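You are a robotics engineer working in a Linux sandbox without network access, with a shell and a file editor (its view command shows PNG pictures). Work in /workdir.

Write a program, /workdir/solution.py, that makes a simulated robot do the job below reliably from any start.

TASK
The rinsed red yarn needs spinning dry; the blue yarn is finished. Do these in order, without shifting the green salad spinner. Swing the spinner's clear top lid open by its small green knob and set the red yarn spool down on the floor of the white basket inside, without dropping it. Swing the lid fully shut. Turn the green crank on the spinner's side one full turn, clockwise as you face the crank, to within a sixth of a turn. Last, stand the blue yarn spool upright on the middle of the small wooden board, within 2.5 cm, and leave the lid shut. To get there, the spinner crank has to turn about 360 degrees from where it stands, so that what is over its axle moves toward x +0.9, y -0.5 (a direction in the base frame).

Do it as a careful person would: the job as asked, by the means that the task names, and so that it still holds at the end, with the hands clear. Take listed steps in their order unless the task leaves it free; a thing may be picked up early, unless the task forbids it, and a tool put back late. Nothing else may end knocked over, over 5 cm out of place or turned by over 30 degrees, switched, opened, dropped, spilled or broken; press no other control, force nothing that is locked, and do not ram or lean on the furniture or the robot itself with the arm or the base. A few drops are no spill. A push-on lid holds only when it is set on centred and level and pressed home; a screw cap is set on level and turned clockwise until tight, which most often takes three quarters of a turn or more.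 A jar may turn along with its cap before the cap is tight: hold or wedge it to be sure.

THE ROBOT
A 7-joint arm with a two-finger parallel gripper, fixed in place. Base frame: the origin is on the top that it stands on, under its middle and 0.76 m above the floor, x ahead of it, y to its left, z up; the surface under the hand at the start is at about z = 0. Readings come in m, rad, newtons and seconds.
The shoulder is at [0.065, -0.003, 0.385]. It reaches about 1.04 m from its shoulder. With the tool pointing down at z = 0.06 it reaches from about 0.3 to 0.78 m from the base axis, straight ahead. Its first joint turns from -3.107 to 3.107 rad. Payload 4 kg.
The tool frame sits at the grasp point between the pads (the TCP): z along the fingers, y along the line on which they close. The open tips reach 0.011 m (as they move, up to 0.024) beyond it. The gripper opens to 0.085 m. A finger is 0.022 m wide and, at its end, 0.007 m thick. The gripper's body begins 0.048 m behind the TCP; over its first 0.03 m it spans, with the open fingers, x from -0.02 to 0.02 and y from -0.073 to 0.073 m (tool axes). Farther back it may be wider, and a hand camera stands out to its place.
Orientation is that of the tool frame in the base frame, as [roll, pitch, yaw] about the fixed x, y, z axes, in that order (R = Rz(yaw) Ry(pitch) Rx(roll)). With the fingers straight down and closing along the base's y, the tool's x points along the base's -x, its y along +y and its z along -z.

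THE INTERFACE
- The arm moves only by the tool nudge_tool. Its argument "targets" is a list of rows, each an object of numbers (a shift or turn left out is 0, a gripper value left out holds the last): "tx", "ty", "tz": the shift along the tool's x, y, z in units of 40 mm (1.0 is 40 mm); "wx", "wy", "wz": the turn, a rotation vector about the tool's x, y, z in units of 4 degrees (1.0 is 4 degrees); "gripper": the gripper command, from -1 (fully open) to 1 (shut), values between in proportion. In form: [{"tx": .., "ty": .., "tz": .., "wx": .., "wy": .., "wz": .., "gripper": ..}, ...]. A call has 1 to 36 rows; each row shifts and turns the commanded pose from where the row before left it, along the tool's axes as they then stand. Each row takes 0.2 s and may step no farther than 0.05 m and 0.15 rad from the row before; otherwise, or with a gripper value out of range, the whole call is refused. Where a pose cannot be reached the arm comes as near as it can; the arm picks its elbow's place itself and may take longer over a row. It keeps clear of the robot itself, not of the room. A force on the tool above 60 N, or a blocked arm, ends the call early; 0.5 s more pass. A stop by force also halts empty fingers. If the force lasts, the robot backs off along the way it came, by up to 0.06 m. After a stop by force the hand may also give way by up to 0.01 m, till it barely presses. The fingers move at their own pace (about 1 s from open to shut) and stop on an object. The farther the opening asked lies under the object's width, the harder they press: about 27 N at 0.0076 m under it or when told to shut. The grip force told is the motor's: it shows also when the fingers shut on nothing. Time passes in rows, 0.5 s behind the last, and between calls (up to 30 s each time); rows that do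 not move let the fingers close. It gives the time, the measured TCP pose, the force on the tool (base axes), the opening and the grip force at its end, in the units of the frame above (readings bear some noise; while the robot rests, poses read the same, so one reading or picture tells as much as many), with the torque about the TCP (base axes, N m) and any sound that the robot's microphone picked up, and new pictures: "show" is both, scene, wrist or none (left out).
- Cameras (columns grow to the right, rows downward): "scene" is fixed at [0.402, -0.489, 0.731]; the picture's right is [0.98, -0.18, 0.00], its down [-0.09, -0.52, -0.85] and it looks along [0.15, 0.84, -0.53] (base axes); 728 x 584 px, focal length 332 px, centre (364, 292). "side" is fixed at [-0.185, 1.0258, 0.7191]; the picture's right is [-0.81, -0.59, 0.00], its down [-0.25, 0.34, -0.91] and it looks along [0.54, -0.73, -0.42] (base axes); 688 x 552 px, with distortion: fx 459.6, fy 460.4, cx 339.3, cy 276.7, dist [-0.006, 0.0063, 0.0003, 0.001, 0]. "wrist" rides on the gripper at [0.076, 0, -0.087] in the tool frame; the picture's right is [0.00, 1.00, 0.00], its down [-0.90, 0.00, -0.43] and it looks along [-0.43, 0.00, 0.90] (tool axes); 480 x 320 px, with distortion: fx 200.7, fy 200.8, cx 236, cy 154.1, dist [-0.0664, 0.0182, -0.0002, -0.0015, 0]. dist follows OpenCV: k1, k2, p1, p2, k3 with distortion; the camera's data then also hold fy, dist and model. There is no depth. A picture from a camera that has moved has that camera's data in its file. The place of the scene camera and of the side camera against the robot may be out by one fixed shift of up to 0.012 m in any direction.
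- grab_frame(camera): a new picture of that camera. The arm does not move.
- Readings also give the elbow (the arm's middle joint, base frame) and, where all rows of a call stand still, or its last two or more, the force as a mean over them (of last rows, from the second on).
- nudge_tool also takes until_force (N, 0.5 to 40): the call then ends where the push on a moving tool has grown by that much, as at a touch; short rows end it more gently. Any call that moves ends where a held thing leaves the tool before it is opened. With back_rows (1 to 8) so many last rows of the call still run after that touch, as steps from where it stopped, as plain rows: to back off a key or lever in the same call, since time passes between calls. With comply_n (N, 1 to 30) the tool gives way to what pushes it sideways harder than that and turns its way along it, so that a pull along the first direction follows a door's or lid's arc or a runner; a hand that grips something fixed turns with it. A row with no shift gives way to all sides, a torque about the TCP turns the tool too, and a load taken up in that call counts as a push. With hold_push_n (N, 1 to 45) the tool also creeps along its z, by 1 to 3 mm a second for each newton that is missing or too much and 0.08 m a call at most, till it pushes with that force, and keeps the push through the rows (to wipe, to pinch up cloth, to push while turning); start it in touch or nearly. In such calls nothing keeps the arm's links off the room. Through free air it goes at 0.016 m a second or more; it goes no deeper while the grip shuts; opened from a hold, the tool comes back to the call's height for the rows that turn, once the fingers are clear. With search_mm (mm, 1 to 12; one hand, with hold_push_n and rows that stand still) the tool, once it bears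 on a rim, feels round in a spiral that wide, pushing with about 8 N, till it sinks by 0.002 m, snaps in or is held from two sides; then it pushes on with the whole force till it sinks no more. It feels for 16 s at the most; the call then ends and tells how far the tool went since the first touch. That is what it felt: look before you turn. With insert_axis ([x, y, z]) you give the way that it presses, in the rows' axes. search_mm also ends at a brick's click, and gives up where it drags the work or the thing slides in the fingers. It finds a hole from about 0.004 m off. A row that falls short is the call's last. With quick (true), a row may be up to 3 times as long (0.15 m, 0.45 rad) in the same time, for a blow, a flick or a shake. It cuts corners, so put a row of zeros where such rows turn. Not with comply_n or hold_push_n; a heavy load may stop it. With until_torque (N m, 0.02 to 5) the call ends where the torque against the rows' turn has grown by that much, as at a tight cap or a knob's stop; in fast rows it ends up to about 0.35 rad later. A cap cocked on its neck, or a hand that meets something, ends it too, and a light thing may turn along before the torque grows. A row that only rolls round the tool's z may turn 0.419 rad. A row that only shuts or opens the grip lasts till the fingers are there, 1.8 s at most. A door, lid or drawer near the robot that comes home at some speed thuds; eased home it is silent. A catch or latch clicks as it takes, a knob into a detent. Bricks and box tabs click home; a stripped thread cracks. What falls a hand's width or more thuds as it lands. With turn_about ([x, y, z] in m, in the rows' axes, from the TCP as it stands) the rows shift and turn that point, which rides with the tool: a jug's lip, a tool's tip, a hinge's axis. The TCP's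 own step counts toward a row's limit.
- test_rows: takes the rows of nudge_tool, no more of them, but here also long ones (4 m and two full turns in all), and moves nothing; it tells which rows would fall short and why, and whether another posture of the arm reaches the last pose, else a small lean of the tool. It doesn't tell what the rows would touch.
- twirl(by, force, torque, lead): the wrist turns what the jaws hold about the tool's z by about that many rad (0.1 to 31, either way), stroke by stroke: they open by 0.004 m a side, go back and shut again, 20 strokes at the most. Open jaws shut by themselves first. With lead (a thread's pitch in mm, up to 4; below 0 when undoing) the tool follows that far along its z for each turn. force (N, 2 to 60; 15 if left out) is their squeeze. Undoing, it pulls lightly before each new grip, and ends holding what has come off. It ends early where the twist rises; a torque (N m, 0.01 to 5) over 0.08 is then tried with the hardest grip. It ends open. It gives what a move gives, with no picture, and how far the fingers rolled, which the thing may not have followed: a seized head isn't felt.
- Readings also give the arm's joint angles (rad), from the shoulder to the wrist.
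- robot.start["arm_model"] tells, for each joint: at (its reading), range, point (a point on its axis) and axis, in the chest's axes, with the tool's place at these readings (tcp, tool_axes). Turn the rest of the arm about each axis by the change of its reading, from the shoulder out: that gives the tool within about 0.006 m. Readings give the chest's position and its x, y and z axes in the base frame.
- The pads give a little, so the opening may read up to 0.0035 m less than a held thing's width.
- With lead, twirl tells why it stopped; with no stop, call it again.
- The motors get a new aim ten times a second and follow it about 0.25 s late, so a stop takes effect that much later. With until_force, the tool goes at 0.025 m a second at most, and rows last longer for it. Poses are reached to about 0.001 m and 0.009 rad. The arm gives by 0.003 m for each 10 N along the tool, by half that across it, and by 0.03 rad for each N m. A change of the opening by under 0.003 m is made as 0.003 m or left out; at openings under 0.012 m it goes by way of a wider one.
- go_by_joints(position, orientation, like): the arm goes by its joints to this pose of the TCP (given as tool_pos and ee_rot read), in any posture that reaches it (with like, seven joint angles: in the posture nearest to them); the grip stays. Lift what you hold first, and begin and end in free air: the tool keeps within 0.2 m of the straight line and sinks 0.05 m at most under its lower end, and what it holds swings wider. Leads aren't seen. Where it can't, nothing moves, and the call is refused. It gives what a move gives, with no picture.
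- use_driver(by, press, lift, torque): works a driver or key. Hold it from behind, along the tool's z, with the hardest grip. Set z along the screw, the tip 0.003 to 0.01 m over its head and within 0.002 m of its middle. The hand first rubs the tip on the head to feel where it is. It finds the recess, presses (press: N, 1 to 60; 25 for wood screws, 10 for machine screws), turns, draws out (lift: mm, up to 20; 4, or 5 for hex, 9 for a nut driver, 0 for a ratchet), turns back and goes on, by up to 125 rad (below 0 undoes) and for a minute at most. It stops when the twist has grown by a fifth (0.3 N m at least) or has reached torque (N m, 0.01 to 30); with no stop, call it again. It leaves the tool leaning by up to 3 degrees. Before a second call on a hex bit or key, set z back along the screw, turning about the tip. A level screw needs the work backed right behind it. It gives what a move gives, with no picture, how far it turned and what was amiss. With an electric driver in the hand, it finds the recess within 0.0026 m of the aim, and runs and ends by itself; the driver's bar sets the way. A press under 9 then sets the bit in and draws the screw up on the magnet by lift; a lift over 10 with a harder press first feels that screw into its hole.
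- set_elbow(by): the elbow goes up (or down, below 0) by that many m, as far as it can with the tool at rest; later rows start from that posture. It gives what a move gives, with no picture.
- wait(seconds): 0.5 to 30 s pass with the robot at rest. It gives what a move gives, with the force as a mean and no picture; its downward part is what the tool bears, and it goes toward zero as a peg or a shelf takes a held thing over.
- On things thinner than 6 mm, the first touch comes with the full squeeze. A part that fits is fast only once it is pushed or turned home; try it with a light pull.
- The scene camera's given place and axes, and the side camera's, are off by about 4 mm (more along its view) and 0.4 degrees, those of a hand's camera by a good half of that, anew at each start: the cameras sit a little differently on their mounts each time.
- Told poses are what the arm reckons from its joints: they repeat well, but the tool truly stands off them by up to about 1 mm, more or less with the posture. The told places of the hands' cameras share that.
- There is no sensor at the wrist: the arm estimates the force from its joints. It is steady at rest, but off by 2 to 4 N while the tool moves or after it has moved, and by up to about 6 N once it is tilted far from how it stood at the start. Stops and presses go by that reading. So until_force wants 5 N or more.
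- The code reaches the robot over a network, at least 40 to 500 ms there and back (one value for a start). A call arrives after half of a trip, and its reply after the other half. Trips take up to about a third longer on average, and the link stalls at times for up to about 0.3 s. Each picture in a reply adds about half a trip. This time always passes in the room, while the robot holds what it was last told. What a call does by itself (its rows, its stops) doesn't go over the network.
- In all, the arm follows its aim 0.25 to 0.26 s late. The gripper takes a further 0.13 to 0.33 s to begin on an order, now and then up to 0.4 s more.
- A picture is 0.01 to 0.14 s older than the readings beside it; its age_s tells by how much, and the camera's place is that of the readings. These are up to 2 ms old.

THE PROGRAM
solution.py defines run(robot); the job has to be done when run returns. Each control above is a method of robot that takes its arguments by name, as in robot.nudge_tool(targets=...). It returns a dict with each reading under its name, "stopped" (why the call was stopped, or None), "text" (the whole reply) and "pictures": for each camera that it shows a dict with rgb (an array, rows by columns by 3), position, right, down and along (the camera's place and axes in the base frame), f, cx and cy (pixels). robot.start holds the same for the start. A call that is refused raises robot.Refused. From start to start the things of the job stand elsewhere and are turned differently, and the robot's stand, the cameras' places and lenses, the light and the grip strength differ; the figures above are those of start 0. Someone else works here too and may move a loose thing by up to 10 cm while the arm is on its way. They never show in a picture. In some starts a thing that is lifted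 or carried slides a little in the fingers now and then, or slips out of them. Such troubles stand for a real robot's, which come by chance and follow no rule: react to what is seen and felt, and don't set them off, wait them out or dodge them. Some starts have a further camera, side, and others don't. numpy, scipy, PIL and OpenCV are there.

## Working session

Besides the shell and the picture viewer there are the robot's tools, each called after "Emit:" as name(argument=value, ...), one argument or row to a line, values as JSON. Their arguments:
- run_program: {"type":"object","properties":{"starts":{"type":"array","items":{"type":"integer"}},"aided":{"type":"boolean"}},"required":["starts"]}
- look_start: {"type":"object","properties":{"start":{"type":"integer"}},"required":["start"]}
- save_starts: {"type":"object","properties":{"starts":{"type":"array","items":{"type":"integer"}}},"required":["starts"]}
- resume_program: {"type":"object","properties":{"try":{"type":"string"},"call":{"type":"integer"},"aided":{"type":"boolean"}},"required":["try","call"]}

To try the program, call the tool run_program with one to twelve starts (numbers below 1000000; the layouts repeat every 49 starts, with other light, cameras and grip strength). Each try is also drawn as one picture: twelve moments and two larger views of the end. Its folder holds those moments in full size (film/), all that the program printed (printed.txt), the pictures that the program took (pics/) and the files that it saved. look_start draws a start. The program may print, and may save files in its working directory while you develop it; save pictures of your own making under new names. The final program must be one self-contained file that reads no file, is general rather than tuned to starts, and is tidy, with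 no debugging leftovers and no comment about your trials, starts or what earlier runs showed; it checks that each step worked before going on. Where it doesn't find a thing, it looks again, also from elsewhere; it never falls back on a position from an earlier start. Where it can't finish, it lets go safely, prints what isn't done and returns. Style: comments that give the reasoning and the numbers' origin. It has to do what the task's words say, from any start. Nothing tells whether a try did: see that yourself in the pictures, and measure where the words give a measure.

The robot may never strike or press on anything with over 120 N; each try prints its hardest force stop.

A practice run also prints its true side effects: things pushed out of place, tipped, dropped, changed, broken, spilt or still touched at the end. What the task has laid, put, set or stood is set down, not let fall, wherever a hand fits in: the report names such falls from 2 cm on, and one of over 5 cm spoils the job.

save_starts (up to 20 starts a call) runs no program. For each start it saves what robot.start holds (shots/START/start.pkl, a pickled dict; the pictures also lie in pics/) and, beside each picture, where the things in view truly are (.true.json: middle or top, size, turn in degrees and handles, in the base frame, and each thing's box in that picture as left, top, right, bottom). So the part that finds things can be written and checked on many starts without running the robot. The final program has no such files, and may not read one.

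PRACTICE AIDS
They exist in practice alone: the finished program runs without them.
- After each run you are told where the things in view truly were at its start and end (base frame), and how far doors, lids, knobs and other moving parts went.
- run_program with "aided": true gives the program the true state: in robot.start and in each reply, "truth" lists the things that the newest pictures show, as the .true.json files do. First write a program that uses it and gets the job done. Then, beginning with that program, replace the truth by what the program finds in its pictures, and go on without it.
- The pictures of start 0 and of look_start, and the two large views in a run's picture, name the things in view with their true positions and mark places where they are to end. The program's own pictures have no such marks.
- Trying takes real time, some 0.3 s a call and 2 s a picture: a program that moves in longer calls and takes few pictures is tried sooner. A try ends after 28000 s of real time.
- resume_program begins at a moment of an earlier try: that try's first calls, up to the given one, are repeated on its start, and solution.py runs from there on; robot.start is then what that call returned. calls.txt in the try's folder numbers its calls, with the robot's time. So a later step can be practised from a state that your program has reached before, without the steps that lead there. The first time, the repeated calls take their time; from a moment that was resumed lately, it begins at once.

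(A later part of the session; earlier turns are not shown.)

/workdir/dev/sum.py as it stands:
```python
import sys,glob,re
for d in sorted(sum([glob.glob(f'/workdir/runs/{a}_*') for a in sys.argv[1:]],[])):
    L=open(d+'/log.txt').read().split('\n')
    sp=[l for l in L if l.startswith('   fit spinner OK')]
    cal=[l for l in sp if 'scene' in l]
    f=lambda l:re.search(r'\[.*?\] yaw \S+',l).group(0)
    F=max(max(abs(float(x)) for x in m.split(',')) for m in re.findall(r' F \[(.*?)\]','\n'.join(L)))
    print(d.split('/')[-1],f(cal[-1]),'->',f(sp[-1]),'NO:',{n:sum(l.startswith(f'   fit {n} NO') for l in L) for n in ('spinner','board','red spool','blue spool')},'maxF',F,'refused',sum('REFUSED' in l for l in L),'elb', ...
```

Emit:
run_program(
  starts=[34657,579966,666208,266534,233981,423605,104649,532893,483900,968404,941155,5470],
)

```text
start 34657: the program ran to its end; ended at 374 s after 177 calls; force stops 0; side effects: none; picture: runs/022_start34657/film.png
truly, at the start (base frame, m): spinner lid middle [0.732, 0.342, 0.246], turned to -0.0 degrees (shut 0.0, open 95.0); yarn spool middle [0.604, 0.023, 0.045], turned -147.0 degrees; spinner crank middle [0.577, 0.261, 0.045], turned to -0.0 degrees (shut 0.0, open 360.0); yarn spool middle [0.351, 0.222, 0.045], turned 163.0 degrees; breakfast board middle [0.374, -0.133, 0.006], turned 30.0 degrees
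truly, at the end (base frame, m): spinner lid middle [0.73, 0.34, 0.246], turned to -0.0 degrees (shut 0.0, open 95.0); yarn spool middle [0.738, 0.34, 0.164], turned 162.0 degrees; spinner basket top [0.732, 0.337, 0.119], turned -157.0 degrees; spinner crank middle [0.576, 0.259, 0.045], turned to 359.4 degrees (shut 0.0, open 360.0); yarn spool middle [0.377, -0.134, 0.057], turned 109.0 degrees; breakfast board middle [0.374, -0.133, 0.006], turned 30.0 degrees
truly, parts that move: spinner lid turns from 0 (shut) to 95 (open) degrees: -0 at the start, -0 to 91.1 on the way, -0 at the end; spinner crank turns from 0 (shut) to 360 (open) degrees: -0 at the start, -0.1 to 359.4 on the way, 359.4 at the end; spinner basket turns from 0 (shut) to 360 (open) degrees: -0 at the start, -0.7 to 2156.5 on the way, 2156.5 at the end; spinner basket turns from 0 (shut) to 360 (open) degrees: -0 at the start, -0 to -0 on the way, -0 at the end; spinner basket turns from 0 (shut) to 360 (open) degrees: 1065.3 at the start, 1065.3 to 2156.5 on the way, 2156.5 at the end
All done.

start 579966: the program ran to its end; ended at 415 s after 164 calls; force stops 0; side effects: none; picture: runs/022_start579966/film.png
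truly, at the start (base frame, m): spinner lid middle [0.463, 0.33, 0.246], turned to -0.0 degrees (shut 0.0, open 95.0); yarn spool middle [0.751, 0.036, 0.045], turned 35.0 degrees; spinner basket top [0.461, 0.328, 0.119], turned 126.0 degrees; spinner crank middle [0.358, 0.469, 0.045], turned to -0.0 degrees (shut 0.0, open 360.0); yarn spool middle [0.365, -0.078, 0.045], turned 34.0 degrees; breakfast board middle [0.653, -0.274, 0.006], turned 62.0 degrees
truly, at the end (base frame, m): spinner lid middle [0.462, 0.33, 0.246], turned to -0.0 degrees (shut 0.0, open 95.0); yarn spool middle [0.457, 0.331, 0.164], turned 148.0 degrees; spinner crank middle [0.355, 0.468, 0.045], turned to 356.1 degrees (shut 0.0, open 360.0); yarn spool middle [0.653, -0.272, 0.057], turned 150.0 degrees; breakfast board middle [0.653, -0.274, 0.006], turned 62.0 degrees
truly, parts that move: spinner lid turns from 0 (shut) to 95 (open) degrees: -0 at the start, -0 to 91.7 on the way, -0 at the end; spinner crank turns from 0 (shut) to 360 (open) degrees: -0 at the start, -0.1 to 356.1 on the way, 356.1 at the end; spinner basket turns from 0 (shut) to 360 (open) degrees: -0 at the start, -0.3 to -0 on the way, -0.3 at the end; spinner basket turns from 0 (shut) to 360 (open) degrees: -0.4 at the start, -0.4 to -0.3 on the way, -0.3 at the end; spinner basket turns from 0 (shut) to 360 (open) degrees: 343.6 at the start, 343.5 to 2136.6 on the way, 2136.6 at the end; spinner basket turns from 0 (shut) to 360 (open) degrees: 343.6 at the start, 343.6 to 2136.6 on the way, 2136.6 at the end; spinner basket turns from 0 (shut) to 360 (open) degrees: 1042.8 at the start, 1042.8 to 1427 on the way, 1427 at the end
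All done.

start 666208: the program ran to its end; ended at 379 s after 166 calls; force stops 0; side effects: none; picture: runs/022_start666208/film.png
truly, at the start (base frame, m): spinner lid middle [0.585, 0.172, 0.246], turned to -0.0 degrees (shut 0.0, open 95.0); yarn spool middle [0.786, 0.107, 0.045], turned 45.0 degrees; spinner crank middle [0.462, 0.295, 0.045], turned to -0.0 degrees (shut 0.0, open 360.0); yarn spool middle [0.657, -0.217, 0.045], turned -121.0 degrees; breakfast board middle [0.886, 0.039, 0.006], turned 123.0 degrees
truly, at the end (base frame, m): spinner lid middle [0.586, 0.171, 0.246], turned to -0.0 degrees (shut 0.0, open 95.0); yarn spool middle [0.595, 0.154, 0.164], turned -90.0 degrees; spinner crank middle [0.464, 0.296, 0.045], turned to 363.3 degrees (shut 0.0, open 360.0); yarn spool middle [0.886, 0.04, 0.057], turned -131.0 degrees; breakfast board middle [0.886, 0.039, 0.006], turned 123.0 degrees; spinner basket middle [0.584, 0.169, 0.146], turned to 2179.5 degrees (shut 0.0, open 360.0); salad spinner middle [0.581, 0.169, 0.125], turned 135.0 degrees
truly, parts that move: spinner lid turns from 0 (shut) to 95 (open) degrees: -0 at the start, -0 to 91.9 on the way, -0 at the end; spinner crank turns from 0 (shut) to 360 (open) degrees: -0 at the start, -1.1 to 363.3 on the way, 363.3 at the end; spinner basket turns from 0 (shut) to 360 (open) degrees: -0 at the start, -6.6 to 2179.5 on the way, 2179.5 at the end; spinner basket turns from 0 (shut) to 360 (open) degrees: -0 at the start, -0 to -0 on the way, 0 at the end; spinner basket turns from 0 (shut) to 360 (open) degrees: -3.9 at the start, -3.9 to -3.9 on the way, -3.9 at the end; spinner basket turns from 0 (shut) to 360 (open) degrees: 708.8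 at the start, 708.8 to 708.8 on the way, 708.8 at the end; spinner basket turns from 0 (shut) to 360 (open) degrees: 710.3 at the start, 710.3 to 1068.7 on the way, 1068.7 at the end
All done.

start 266534: the program ran to its end; ended at 412 s after 186 calls; force stops 0; side effects: none; picture: runs/022_start266534/film.png
truly, at the start (base frame, m): spinner lid middle [0.341, 0.129, 0.246], turned to -0.0 degrees (shut 0.0, open 95.0); yarn spool middle [0.654, 0.002, 0.045], turned -1.0 degrees; spinner basket top [0.34, 0.126, 0.119], turned 154.0 degrees; spinner crank middle [0.183, 0.202, 0.045], turned to -0.0 degrees (shut 0.0, open 360.0); yarn spool middle [0.521, -0.241, 0.045], turned -129.0 degrees; breakfast board middle [0.89, -0.008, 0.006], turned -136.0 degrees; spinner basket middle [0.34, 0.126, 0.146], turned to -0.0 degrees (shut 0.0, open 360.0)
truly, at the end (base frame, m): spinner lid middle [0.347, 0.132, 0.246], turned to -0.0 degrees (shut 0.0, open 95.0); yarn spool middle [0.346, 0.135, 0.164], turned 57.0 degrees; spinner basket top [0.346, 0.129, 0.119], turned 135.0 degrees; spinner crank middle [0.192, 0.21, 0.045], turned to 357.3 degrees (shut 0.0, open 360.0); yarn spool middle [0.891, -0.005, 0.057], turned -23.0 degrees; breakfast board middle [0.89, -0.008, 0.006], turned -136.0 degrees
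truly, parts that move: spinner lid turns from 0 (shut) to 95 (open) degrees: -0 at the start, -0 to 91.9 on the way, -0 at the end; spinner crank turns from 0 (shut) to 360 (open) degrees: -0 at the start, -0 to 357.3 on the way, 357.3 at the end; spinner basket turns from 0 (shut) to 360 (open) degrees: -0 at the start, -0 to -0 on the way, -0 at the end; spinner basket turns from 0 (shut) to 360 (open) degrees: -0 at the start, -0 to 1314 on the way, 1314 at the end; spinner basket turns from 0 (shut) to 360 (open) degrees: -0 at the start, -0 to -0 on the way, -0 at the end; spinner basket turns from 0 (shut) to 360 (open) degrees: 0.1 at the start, 0.1 to 0.6 on the way, 0.6 at the end; spinner basket turns from 0 (shut) to 360 (open) degrees: 313.3 at the start, 310.8 to 313.3 on the way, 310.8 at the end; spinner basket turns from 0 (shut) to 360 (open) degrees: 642.7 at the start, 642.7 to 643.9 on the way, 643.9 at the end
All done.

start 233981: the program ran to its end; ended at 775 s after 306 calls; force stops 0; side effects: none; picture: runs/022_start233981/film.png
truly, at the start (base frame, m): spinner lid middle [0.615, 0.221, 0.546], turned to -0.0 degrees (shut 0.0, open 95.0); yarn spool middle [0.659, 0.02, 0.345], turned 114.0 degrees; spinner crank middle [0.789, 0.234, 0.345], turned to -0.0 degrees (shut 0.0, open 360.0); yarn spool middle [0.374, -0.01, 0.345], turned -178.0 degrees; breakfast board middle [0.851, -0.227, 0.306], turned -9.0 degrees; spinner basket middle [0.615, 0.224, 0.446], turned to -0.0 degrees (shut 0.0, open 360.0); salad spinner middle [0.617, 0.227, 0.425], turned 3.0 degrees
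truly, at the end (base frame, m): spinner lid middle [0.615, 0.219, 0.546], turned to -0.0 degrees (shut 0.0, open 95.0); yarn spool middle [0.604, 0.221, 0.464], turned 61.0 degrees; spinner crank middle [0.789, 0.234, 0.345], turned to 356.8 degrees (shut 0.0, open 360.0); yarn spool middle [0.849, -0.228, 0.357], turned 110.0 degrees; breakfast board middle [0.851, -0.227, 0.306], turned -9.0 degrees
truly, parts that move: spinner lid turns from 0 (shut) to 95 (open) degrees: -0 at the start, -0 to 93 on the way, -0 at the end; spinner crank turns from 0 (shut) to 360 (open) degrees: -0 at the start, -0 to 356.9 on the way, 356.8 at the end; spinner basket turns from 0 (shut) to 360 (open) degrees: -0 at the start, -0 to 2141.3 on the way, 2140.5 at the end; spinner basket turns from 0 (shut) to 360 (open) degrees: -0 at the start, -0 to -0 on the way, -0 at the end; spinner basket turns from 0 (shut) to 360 (open) degrees: -0 at the start, -0 to -0 on the way, -0 at the end
All done.

start 423605: the program ran to its end; ended at 362 s after 168 calls; force stops 0; side effects: none; picture: runs/022_start423605/film.png
truly, at the start (base frame, m): spinner lid middle [0.546, 0.037, 0.246], turned to -0.0 degrees (shut 0.0, open 95.0); yarn spool middle [0.399, 0.273, 0.045], turned 175.0 degrees; spinner basket top [0.549, 0.036, 0.119], turned -118.0 degrees; spinner crank middle [0.467, -0.118, 0.045], turned to -0.0 degrees (shut 0.0, open 360.0); yarn spool middle [0.62, 0.41, 0.045], turned -83.0 degrees; breakfast board middle [0.22, 0.535, 0.006], turned 134.0 degrees
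truly, at the end (base frame, m): spinner lid middle [0.549, 0.039, 0.246], turned to -0.0 degrees (shut 0.0, open 95.0); yarn spool middle [0.55, 0.04, 0.164], turned -105.0 degrees; spinner basket top [0.551, 0.038, 0.119], turned -135.0 degrees; spinner crank middle [0.473, -0.118, 0.045], turned to 357.1 degrees (shut 0.0, open 360.0); yarn spool middle [0.217, 0.535, 0.057], turned 23.0 degrees; breakfast board middle [0.22, 0.535, 0.006], turned 134.0 degrees
truly, parts that move: spinner lid turns from 0 (shut) to 95 (open) degrees: -0 at the start, -0 to 91.2 on the way, -0 at the end; spinner crank turns from 0 (shut) to 360 (open) degrees: -0 at the start, -0.4 to 357.1 on the way, 357.1 at the end; spinner basket turns from 0 (shut) to 360 (open) degrees: -0 at the start, -0 to -0 on the way, -0 at the end; spinner basket turns from 0 (shut) to 360 (open) degrees: 0 at the start, -1.7 to 0 on the way, -1.7 at the end; spinner basket turns from 0 (shut) to 360 (open) degrees: -1.7 at the start, -1.7 to 1793.9 on the way, 1793.9 at the end; spinner basket turns from 0 (shut) to 360 (open) degrees: -1.7 at the start, -2.5 to -1.7 on the way, -2.5 at the end; spinner basket turns from 0 (shut) to 360 (open) degrees: 347.9 at the start, 347.9 to 349 on the way, 349 at the end; spinner basket turns from 0 (shut) to 360 (open) degrees: 350.5 at the start, 350.5 to 350.5 on the way, 350.5 at the end
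All done.

start 104649: the program ran to its end; ended at 421 s after 199 calls; force stops 0; side effects: none; picture: runs/022_start104649/film.png
truly, at the start (base frame, m): spinner lid middle [0.458, 0.031, 0.246], turned to -0.0 degrees (shut 0.0, open 95.0); yarn spool middle [0.695, 0.13, 0.045], turned -17.0 degrees; spinner basket top [0.457, 0.034, 0.119], turned 17.0 degrees; spinner crank middle [0.624, 0.085, 0.045], turned to -0.0 degrees (shut 0.0, open 360.0); yarn spool middle [0.749, -0.169, 0.045], turned 163.0 degrees; breakfast board middle [0.715, 0.28, 0.006], turned 178.0 degrees
truly, at the end (base frame, m): spinner lid middle [0.458, 0.03, 0.246], turned to -0.0 degrees (shut 0.0, open 95.0); yarn spool middle [0.458, 0.031, 0.164], turned -14.0 degrees; spinner crank middle [0.626, 0.08, 0.045], turned to 363.8 degrees (shut 0.0, open 360.0); yarn spool middle [0.716, 0.283, 0.057], turned -126.0 degrees; breakfast board middle [0.715, 0.28, 0.006], turned 178.0 degrees; spinner basket middle [0.458, 0.033, 0.146], turned to 2182.6 degrees (shut 0.0, open 360.0); salad spinner middle [0.459, 0.036, 0.125], turned 17.0 degrees
truly, parts that move: spinner lid turns from 0 (shut) to 95 (open) degrees: -0 at the start, -0 to 91.8 on the way, -0 at the end; spinner crank turns from 0 (shut) to 360 (open) degrees: -0 at the start, -0 to 364 on the way, 363.8 at the end; spinner basket turns from 0 (shut) to 360 (open) degrees: -0 at the start, -0 to -0 on the way, 0 at the end; spinner basket turns from 0 (shut) to 360 (open) degrees: -0 at the start, -0 to -0 on the way, -0 at the end; spinner basket turns from 0 (shut) to 360 (open) degrees: 0 at the start, 0 to 0.1 on the way, 0.1 at the end; spinner basket turns from 0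 (shut) to 360 (open) degrees: 0.1 at the start, 0.1 to 2183.9 on the way, 2182.6 at the end; spinner basket turns from 0 (shut) to 360 (open) degrees: 1435.2 at the start, 1434.6 to 1435.2 on the way, 1434.6 at the end; spinner basket turns from 0 (shut) to 360 (open) degrees: 1807 at the start, 1807 to 1808.3 on the way, 1808.3 at the end
All done.

start 532893: the program ran to its end; ended at 420 s after 172 calls; force stops 0; side effects: none; picture: runs/022_start532893/film.png
truly, at the start (base frame, m): spinner lid middle [0.533, 0.086, 0.246], turned to -0.0 degrees (shut 0.0, open 95.0); yarn spool middle [0.721, -0.028, 0.045], turned 45.0 degrees; spinner basket top [0.53, 0.088, 0.119], turned 64.0 degrees; spinner crank middle [0.607, 0.244, 0.045], turned to -0.0 degrees (shut 0.0, open 360.0); yarn spool middle [0.525, -0.33, 0.045], turned 26.0 degrees; breakfast board middle [0.885, -0.004, 0.006], turned 37.0 degrees
truly, at the end (base frame, m): spinner lid middle [0.533, 0.088, 0.246], turned to -0.0 degrees (shut 0.0, open 95.0); yarn spool middle [0.532, 0.087, 0.164], turned 85.0 degrees; spinner crank middle [0.611, 0.244, 0.045], turned to 361.9 degrees (shut 0.0, open 360.0); yarn spool middle [0.886, -0.005, 0.057], turned 166.0 degrees; breakfast board middle [0.885, -0.004, 0.006], turned 37.0 degrees; spinner basket middle [0.531, 0.089, 0.146], turned to 2171.3 degrees (shut 0.0, open 360.0); salad spinner middle [0.529, 0.092, 0.125], turned 63.0 degrees
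truly, parts that move: spinner lid turns from 0 (shut) to 95 (open) degrees: -0 at the start, -0 to 92.6 on the way, -0 at the end; spinner crank turns from 0 (shut) to 360 (open) degrees: -0 at the start, -0.7 to 361.9 on the way, 361.9 at the end; spinner basket turns from 0 (shut) to 360 (open) degrees: -0 at the start, -4.1 to 2171.3 on the way, 2171.3 at the end; spinner basket turns from 0 (shut) to 360 (open) degrees: -0 at the start, -0 to 353 on the way, 347.3 at the end; spinner basket turns from 0 (shut) to 360 (open) degrees: -0 at the start, -0 to 0.8 on the way, 0.8 at the end
All done.

start 483900: the program ran to its end; ended at 377 s after 179 calls; force stops 0; side effects: none; picture: runs/022_start483900/film.png
truly, at the start (base frame, m): spinner lid middle [0.465, 0.645, 0.246], turned to -0.0 degrees (shut 0.0, open 95.0); yarn spool middle [0.531, 0.396, 0.045], turned 116.0 degrees; spinner crank middle [0.301, 0.586, 0.045], turned to -0.0 degrees (shut 0.0, open 360.0); yarn spool middle [0.364, 0.324, 0.045], turned -87.0 degrees; breakfast board middle [0.678, 0.145, 0.006], turned -176.0 degrees
truly, at the end (base frame, m): spinner lid middle [0.467, 0.645, 0.246], turned to -0.0 degrees (shut 0.0, open 95.0); yarn spool middle [0.472, 0.651, 0.164], turned 69.0 degrees; spinner basket top [0.468, 0.642, 0.119], turned -147.0 degrees; spinner crank middle [0.302, 0.588, 0.045], turned to 362.4 degrees (shut 0.0, open 360.0); yarn spool middle [0.677, 0.147, 0.057], turned -35.0 degrees; breakfast board middle [0.678, 0.145, 0.006], turned -176.0 degrees
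truly, parts that move: spinner lid turns from 0 (shut) to 95 (open) degrees: -0 at the start, -0 to 91.7 on the way, -0 at the end; spinner crank turns from 0 (shut) to 360 (open) degrees: -0 at the start, -0 to 362.4 on the way, 362.4 at the end; spinner basket turns from 0 (shut) to 360 (open) degrees: -0 at the start, -0 to 2174.6 on the way, 2174.6 at the end; spinner basket turns from 0 (shut) to 360 (open) degrees: -0 at the start, -0 to -0 on the way, -0 at the end; spinner basket turns from 0 (shut) to 360 (open) degrees: 360.4 at the start, 360 to 360.4 on the way, 360 at the end; spinner basket turns from 0 (shut) to 360 (open) degrees: 359.3 at the start, 359.3 to 1073.7 on the way, 1073.7 at the end; spinner basket turns from 0 (shut) to 360 (open) degrees: 1427.7 at the start, 1427.4 to 1427.7 on the way, 1427.4 at the end; spinner basket turns from 0 (shut) to 360 (open) degrees: 1427.2 at the start, 1427.2 to 1427.2 on the way, 1427.2 at the end
All done.

start 968404: the program ran to its end; ended at 350 s after 167 calls; force stops 0; side effects: none; picture: runs/022_start968404/film.png
truly, at the start (base frame, m): spinner lid middle [0.434, 0.016, 0.246], turned to -0.0 degrees (shut 0.0, open 95.0); yarn spool middle [0.672, -0.303, 0.045], turned -31.0 degrees; spinner crank middle [0.591, 0.092, 0.045], turned to -0.0 degrees (shut 0.0, open 360.0); yarn spool middle [0.297, -0.36, 0.045], turned 151.0 degrees; breakfast board middle [0.699, -0.464, 0.006], turned -38.0 degrees
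truly, at the end (base frame, m): spinner lid middle [0.434, 0.017, 0.246], turned to -0.0 degrees (shut 0.0, open 95.0); yarn spool middle [0.434, 0.021, 0.164], turned 89.0 degrees; spinner crank middle [0.59, 0.096, 0.045], turned to 355.6 degrees (shut 0.0, open 360.0); yarn spool middle [0.695, -0.461, 0.057], turned -73.0 degrees; breakfast board middle [0.699, -0.464, 0.006], turned -38.0 degrees
truly, parts that move: spinner lid turns from 0 (shut) to 95 (open) degrees: -0 at the start, -0 to 92.4 on the way, -0 at the end; spinner crank turns from 0 (shut) to 360 (open) degrees: -0 at the start, -0.1 to 355.6 on the way, 355.6 at the end; spinner basket turns from 0 (shut) to 360 (open) degrees: -0 at the start, -0 to 1404.4 on the way, 1404.4 at the end; spinner basket turns from 0 (shut) to 360 (open) degrees: -0 at the start, -0 to 2133.4 on the way, 2133.4 at the end; spinner basket turns from 0 (shut) to 360 (open) degrees: -0 at the start, -0.3 to 684.9 on the way, 684.9 at the end; spinner basket turns from 0 (shut) to 360 (open) degrees: 1042.5 at the start, 1041.9 to 1043.2 on the way, 1041.9 at the end; spinner basket turns from 0 (shut) to 360 (open) degrees: 1780.1 at the start, 1780 to 2133.4 on the way, 2133.4 at the end
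All done.

start 941155: the program ran to its end; ended at 350 s after 162 calls; force stops 0; side effects: none; picture: runs/022_start941155/film.png
truly, at the start (base frame, m): spinner lid middle [0.449, 0.19, 0.246], turned to -0.0 degrees (shut 0.0, open 95.0); yarn spool middle [0.728, 0.011, 0.045], turned 27.0 degrees; spinner basket top [0.449, 0.193, 0.119], turned 5.0 degrees; spinner crank middle [0.623, 0.21, 0.045], turned to -0.0 degrees (shut 0.0, open 360.0); yarn spool middle [0.601, -0.151, 0.045], turned -151.0 degrees; breakfast board middle [0.885, -0.144, 0.006], turned 66.0 degrees
truly, at the end (base frame, m): spinner lid middle [0.449, 0.187, 0.246], turned to -0.0 degrees (shut 0.0, open 95.0); yarn spool middle [0.449, 0.188, 0.164], turned 46.0 degrees; spinner basket top [0.449, 0.189, 0.119], turned -28.0 degrees; spinner crank middle [0.622, 0.211, 0.045], turned to 354.5 degrees (shut 0.0, open 360.0); yarn spool middle [0.886, -0.143, 0.057], turned -51.0 degrees; breakfast board middle [0.885, -0.144, 0.006], turned 66.0 degrees
truly, parts that move: spinner lid turns from 0 (shut) to 95 (open) degrees: -0 at the start, -0 to 91.4 on the way, -0 at the end; spinner crank turns from 0 (shut) to 360 (open) degrees: -0 at the start, -0 to 354.5 on the way, 354.5 at the end; spinner basket turns from 0 (shut) to 360 (open) degrees: -0 at the start, -0 to -0 on the way, -0 at the end; spinner basket turns from 0 (shut) to 360 (open) degrees: 0 at the start, 0 to 0.5 on the way, 0.5 at the end; spinner basket turns from 0 (shut) to 360 (open) degrees: 0.5 at the start, 0.5 to 0.5 on the way, 0.5 at the end; spinner basket turns from 0 (shut) to 360 (open) degrees: 0.5 at the start, 0.5 to 3.2 on the way, 3.2 at the end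; spinner basket turns from 0 (shut) to 360 (open) degrees: 338.3 at the start, 337.6 to 338.8 on the way, 337.6 at the end; spinner basket turns from 0 (shut) to 360 (open) degrees: 686.8 at the start, 684.1 to 1398.3 on the way, 1398.3 at the end
All done.

start 5470: the program ran to its end; ended at 356 s after 163 calls; force stops 0; side effects: none; picture: runs/022_start5470/film.png
truly, at the start (base frame, m): spinner lid middle [0.332, 0.345, 0.246], turned to -0.0 degrees (shut 0.0, open 95.0); yarn spool middle [0.151, 0.637, 0.045], turned -81.0 degrees; spinner basket top [0.334, 0.347, 0.119], turned -37.0 degrees; spinner crank middle [0.473, 0.241, 0.045], turned to -0.0 degrees (shut 0.0, open 360.0); yarn spool middle [0.445, 0.708, 0.045], turned -5.0 degrees; breakfast board middle [0.186, 0.826, 0.006], turned -6.0 degrees; spinner basket middle [0.334, 0.347, 0.146], turned to -0.0 degrees (shut 0.0, open 360.0)
truly, at the end (base frame, m): spinner lid middle [0.332, 0.342, 0.246], turned to -0.0 degrees (shut 0.0, open 95.0); yarn spool middle [0.335, 0.344, 0.164], turned -119.0 degrees; spinner basket top [0.334, 0.344, 0.119], turned -50.0 degrees; spinner crank middle [0.473, 0.239, 0.045], turned to 358.0 degrees (shut 0.0, open 360.0); yarn spool middle [0.183, 0.824, 0.057], turned 39.0 degrees; breakfast board middle [0.186, 0.826, 0.006], turned -6.0 degrees; spinner basket middle [0.334, 0.344, 0.146], turned to 2148.1 degrees (shut 0.0, open 360.0)
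truly, parts that move: spinner lid turns from 0 (shut) to 95 (open) degrees: -0 at the start, -0 to 88.9 on the way, -0 at the end; spinner crank turns from 0 (shut) to 360 (open) degrees: -0 at the start, -0.4 to 358 on the way, 358 at the end; spinner basket turns from 0 (shut) to 360 (open) degrees: -0 at the start, -0 to -0 on the way, -0 at the end; spinner basket turns from 0 (shut) to 360 (open) degrees: -0 at the start, -2.2 to 1426.2 on the way, 1426.2 at the end; spinner basket turns from 0 (shut) to 360 (open) degrees: 0 at the start, -0.3 to 0 on the way, -0.3 at the end; spinner basket turns from 0 (shut) to 360 (open) degrees: -0.3 at the start, -0.3 to 360.9 on the way, 360.7 at the end; spinner basket turns from 0 (shut) to 360 (open) degrees: -0.3 at the start, -0.3 to 1795.1 on the way, 1795 at the end; spinner basket turns from 0 (shut) to 360 (open) degrees: 708.2 at the start, 708.2 to 1427.3 on the way, 1427.3 at the end
All done.
```

```bash
cd /workdir && python dev/sum.py 022 2>&1 | head -80; grep -n "fit spinner" runs/022_start233981/log.txt | awk '{print $4,$(NF-12),$(NF-11),$(NF-10),$(NF-9),$(NF-8),$(NF-7),$(NF-6),$(NF-5),$(NF-4),$(NF-3),$(NF-2),$(NF-1),$NF}' | tail -50
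```

```text
022_start104649 [ 0.4583  0.0322 -0.0014] yaw 16.8 -> [ 0.4592  0.0313 -0.0014] yaw 16.4 NO: {'spinner': 0, 'board': 0, 'red spool': 0, 'blue spool': 30} maxF 11.2 refused 0 elb 0.009 lookouts 10 cpu 74.4
022_start233981 [0.6135 0.2234 0.2997] yaw 3.3 -> [0.6129 0.2214 0.2997] yaw 2.8 NO: {'spinner': 0, 'board': 0, 'red spool': 0, 'blue spool': 19} maxF 6.9 refused 2 elb 0.007 lookouts 0 cpu 161.
022_start266534 [ 0.3418  0.1272 -0.0008] yaw 154.2 -> [ 0.3476  0.1296 -0.0008] yaw 151.7 NO: {'spinner': 0, 'board': 0, 'red spool': 0, 'blue spool': 3} maxF 5.3 refused 1 elb 0.017 lookouts 0 cpu 44.8
022_start34657 [ 0.7319  0.3389 -0.001 ] yaw -153.4 -> [ 0.7303  0.337  -0.001 ] yaw -153.6 NO: {'spinner': 0, 'board': 0, 'red spool': 0, 'blue spool': 0} maxF 6.6 refused 0 elb 0.013 lookouts 0 cpu 37.6
022_start423605 [ 0.55    0.0365 -0.0004] yaw -118.2 -> [ 0.5515  0.0385 -0.0004] yaw -117.7 NO: {'spinner': 0, 'board': 0, 'red spool': 0, 'blue spool': 0} maxF 7.6 refused 1 elb 0.010 lookouts 0 cpu 38.1
022_start483900 [ 0.4657  0.6415 -0.    ] yaw -161.1 -> [ 0.4698  0.6404 -0.    ] yaw -161.2 NO: {'spinner': 0, 'board': 0, 'red spool': 0, 'blue spool': 0} maxF 7.4 refused 0 elb 0.024 lookouts 0 cpu 38.6
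022_start532893 [ 0.5299  0.087  -0.0006] yaw 63.9 -> [ 0.5299  0.0888 -0.0006] yaw 62.9 NO: {'spinner': 0, 'board': 1, 'red spool': 0, 'blue spool': 7} maxF 6.3 refused 0 elb 0.009 lookouts 0 cpu 40.3
022_start5470 [ 0.334   0.3486 -0.0011] yaw -37.3 -> [ 0.3342  0.3462 -0.0011] yaw -38.3 NO: {'spinner': 0, 'board': 3, 'red spool': 0, 'blue spool': 5} maxF 5.7 refused 0 elb 0.014 lookouts 0 cpu 43.6
022_start579966 [ 0.4626  0.3276 -0.0022] yaw 126.5 -> [ 0.4606  0.3279 -0.0022] yaw 126.4 NO: {'spinner': 0, 'board': 0, 'red spool': 3, 'blue spool': 15} maxF 8.3 refused 1 elb 0.013 lookouts 0 cpu 51.9
022_start666208 [ 0.5841  0.1703 -0.0009] yaw 134.1 -> [ 0.5852  0.1694 -0.0009] yaw 134.5 NO: {'spinner': 0, 'board': 0, 'red spool': 0, 'blue spool': 0} maxF 6.1 refused 0 elb 0.011 lookouts 0 cpu 38.7
022_start941155 [ 0.4481  0.1902 -0.    ] yaw 5.6 -> [ 0.4481  0.1867 -0.    ] yaw 5.3 NO: {'spinner': 0, 'board': 0, 'red spool': 0, 'blue spool': 0} maxF 5.3 refused 0 elb 0.011 lookouts 0 cpu 39.4
022_start968404 [0.4329 0.0175 0.0002] yaw 25.0 -> [0.433  0.0186 0.0002] yaw 25.0 NO: {'spinner': 4, 'board': 0, 'red spool': 0, 'blue spool': 0} maxF 6.9 refused 0 elb 0.015 lookouts 0 cpu 42.2
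OK 0.1, 0.2]), 'wrist': array([ 0.2, -0.2, -0.2, -0. , 0. , -0. ])}
OK 1.3, 0. , 0.1, 0.3]), 'wrist': array([-0.6, 0.5, -0.2, 0.2, -0. , -0.1])}
OK 1.2, 0. , 0.3, 0.4]), 'wrist': array([-1.8, -0.7, -0.4, 0. , 0.3, 0.2])}
OK 0. , 0.2, 0.4]), 'wrist': array([ 0.7, -0.3, 0.8, 0. , -0.1, 0.2])}
OK 1.3, -0. , 0.2, 0.4]), 'wrist': array([-0.1, -0.1, 0.3, 0.1, -0. , 0.1])}
OK -0.5 crank 2.0 bo 36/36 hi 4/4 ge 5/17 kn 54/54 ha 15/16
OK 93.4 crank 0.3 bo 37/37 hi 11/24 ge 5/17 kn 47/51 ha 15/16
OK 94.1 crank -0.7 bo 28/28 hi 29/66 ge 23/44 kn 7/10 ha 28/32
OK 94.5 crank 0.0 bo 41/42 hi 0/0 ge 0/0 kn 6/9 ha 8/8
OK 94.5 crank -1.3 bo 37/37 hi 52/68 ge 6/17 kn 0/0 ha 15/16
OK 94.7 crank -0.6 bo 37/37 hi 54/84 ge 5/17 kn 6/11 ha 15/16
OK 93.4 crank 0.3 bo 37/37 hi 11/24 ge 5/21 kn 44/50 ha 15/16
OK -0.3 crank 0.7 bo 36/36 hi 11/11 ge 5/17 kn 52/52 ha 15/17
OK -0.1 crank -0.9 bo 14/14 hi 11/11 ge 6/27 kn 14/14 ha 71/71
OK -0.4 crank 27.6 bo 11/11 hi 11/16 ge 6/20 kn 14/14 ha 74/77
OK -0.2 crank 61.2 bo 24/25 hi 11/11 ge 6/26 kn 14/14 ha 70/71
OK -0.2 crank 109.3 bo 16/22 hi 10/11 ge 6/27 kn 14/14 ha 72/72
OK -0.3 crank 144.0 bo 12/18 hi 10/32 ge 8/21 kn 14/14 ha 83/83
OK -0.2 crank 171.0 bo 9/11 hi 11/33 ge 6/20 kn 14/14 ha 81/83
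OK -0.4 crank 191.9 bo 6/8 hi 11/32 ge 6/20 kn 14/14 ha 79/80
OK -0.4 crank 208.0 bo 4/6 hi 11/24 ge 6/24 kn 14/14 ha 79/80
OK -0.3 crank 219.4 bo 3/6 hi 11/11 ge 5/19 kn 14/14 ha 76/80
OK -0.3 crank 227.2 bo 2/5 hi 11/11 ge 5/18 kn 14/14 ha 76/80
OK -0.2 crank 232.8 bo 5/7 hi 11/11 ge 3/15 kn 14/14 ha 75/80
OK -0.4 crank 248.2 bo 11/13 hi 11/17 ge 3/15 kn 14/14 ha 76/76
OK -0.4 crank 256.3 bo 37/38 hi 9/10 ge 27/49 kn 14/14 ha 87/87
OK -0.4 crank 269.5 bo 36/37 hi 9/9 ge 20/38 kn 14/14 ha 88/88
OK -0.3 crank 279.8 bo 36/37 hi 6/6 ge 17/31 kn 14/14 ha 83/84
OK -0.2 crank 286.8 bo 36/37 hi 7/7 ge 17/31 kn 14/14 ha 86/86
OK -0.3 crank 292.2 bo 37/39 hi 7/7 ge 12/26 kn 14/14 ha 85/85
OK -0.3 crank 295.9 bo 37/39 hi 6/6 ge 12/27 kn 14/14 ha 84/85
OK -0.3 crank 299.8 bo 37/39 hi 6/6 ge 9/23 kn 14/14 ha 84/85
OK -0.3 crank 305.1 bo 6/7 hi 11/30 ge 2/16 kn 14/14 ha 72/73
OK -0.3 crank 327.0 bo 8/9 hi 11/11 ge 4/19 kn 14/14 ha 73/73
OK -0.2 crank 342.2 bo 12/13 hi 11/11 ge 4/21 kn 14/14 ha 72/72
OK -0.1 crank 355.2 bo 27/29 hi 11/11 ge 0/0 kn 14/14 ha 68/68
OK 0.1 crank 355.7 bo 70/75 hi 11/31 ge 6/23 kn 24/24 ha 15/16
OK 0.0 crank 355.3 bo 84/98 hi 11/11 ge 6/25 kn 14/14 ha 22/23
OK -0.0 crank 355.3 bo 22/22 hi 11/11 ge 0/5 kn 14/14 ha 0/0
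OK -0.1 crank 355.1 bo 47/47 hi 11/11 ge 20/36 kn 14/14 ha 37/41
```

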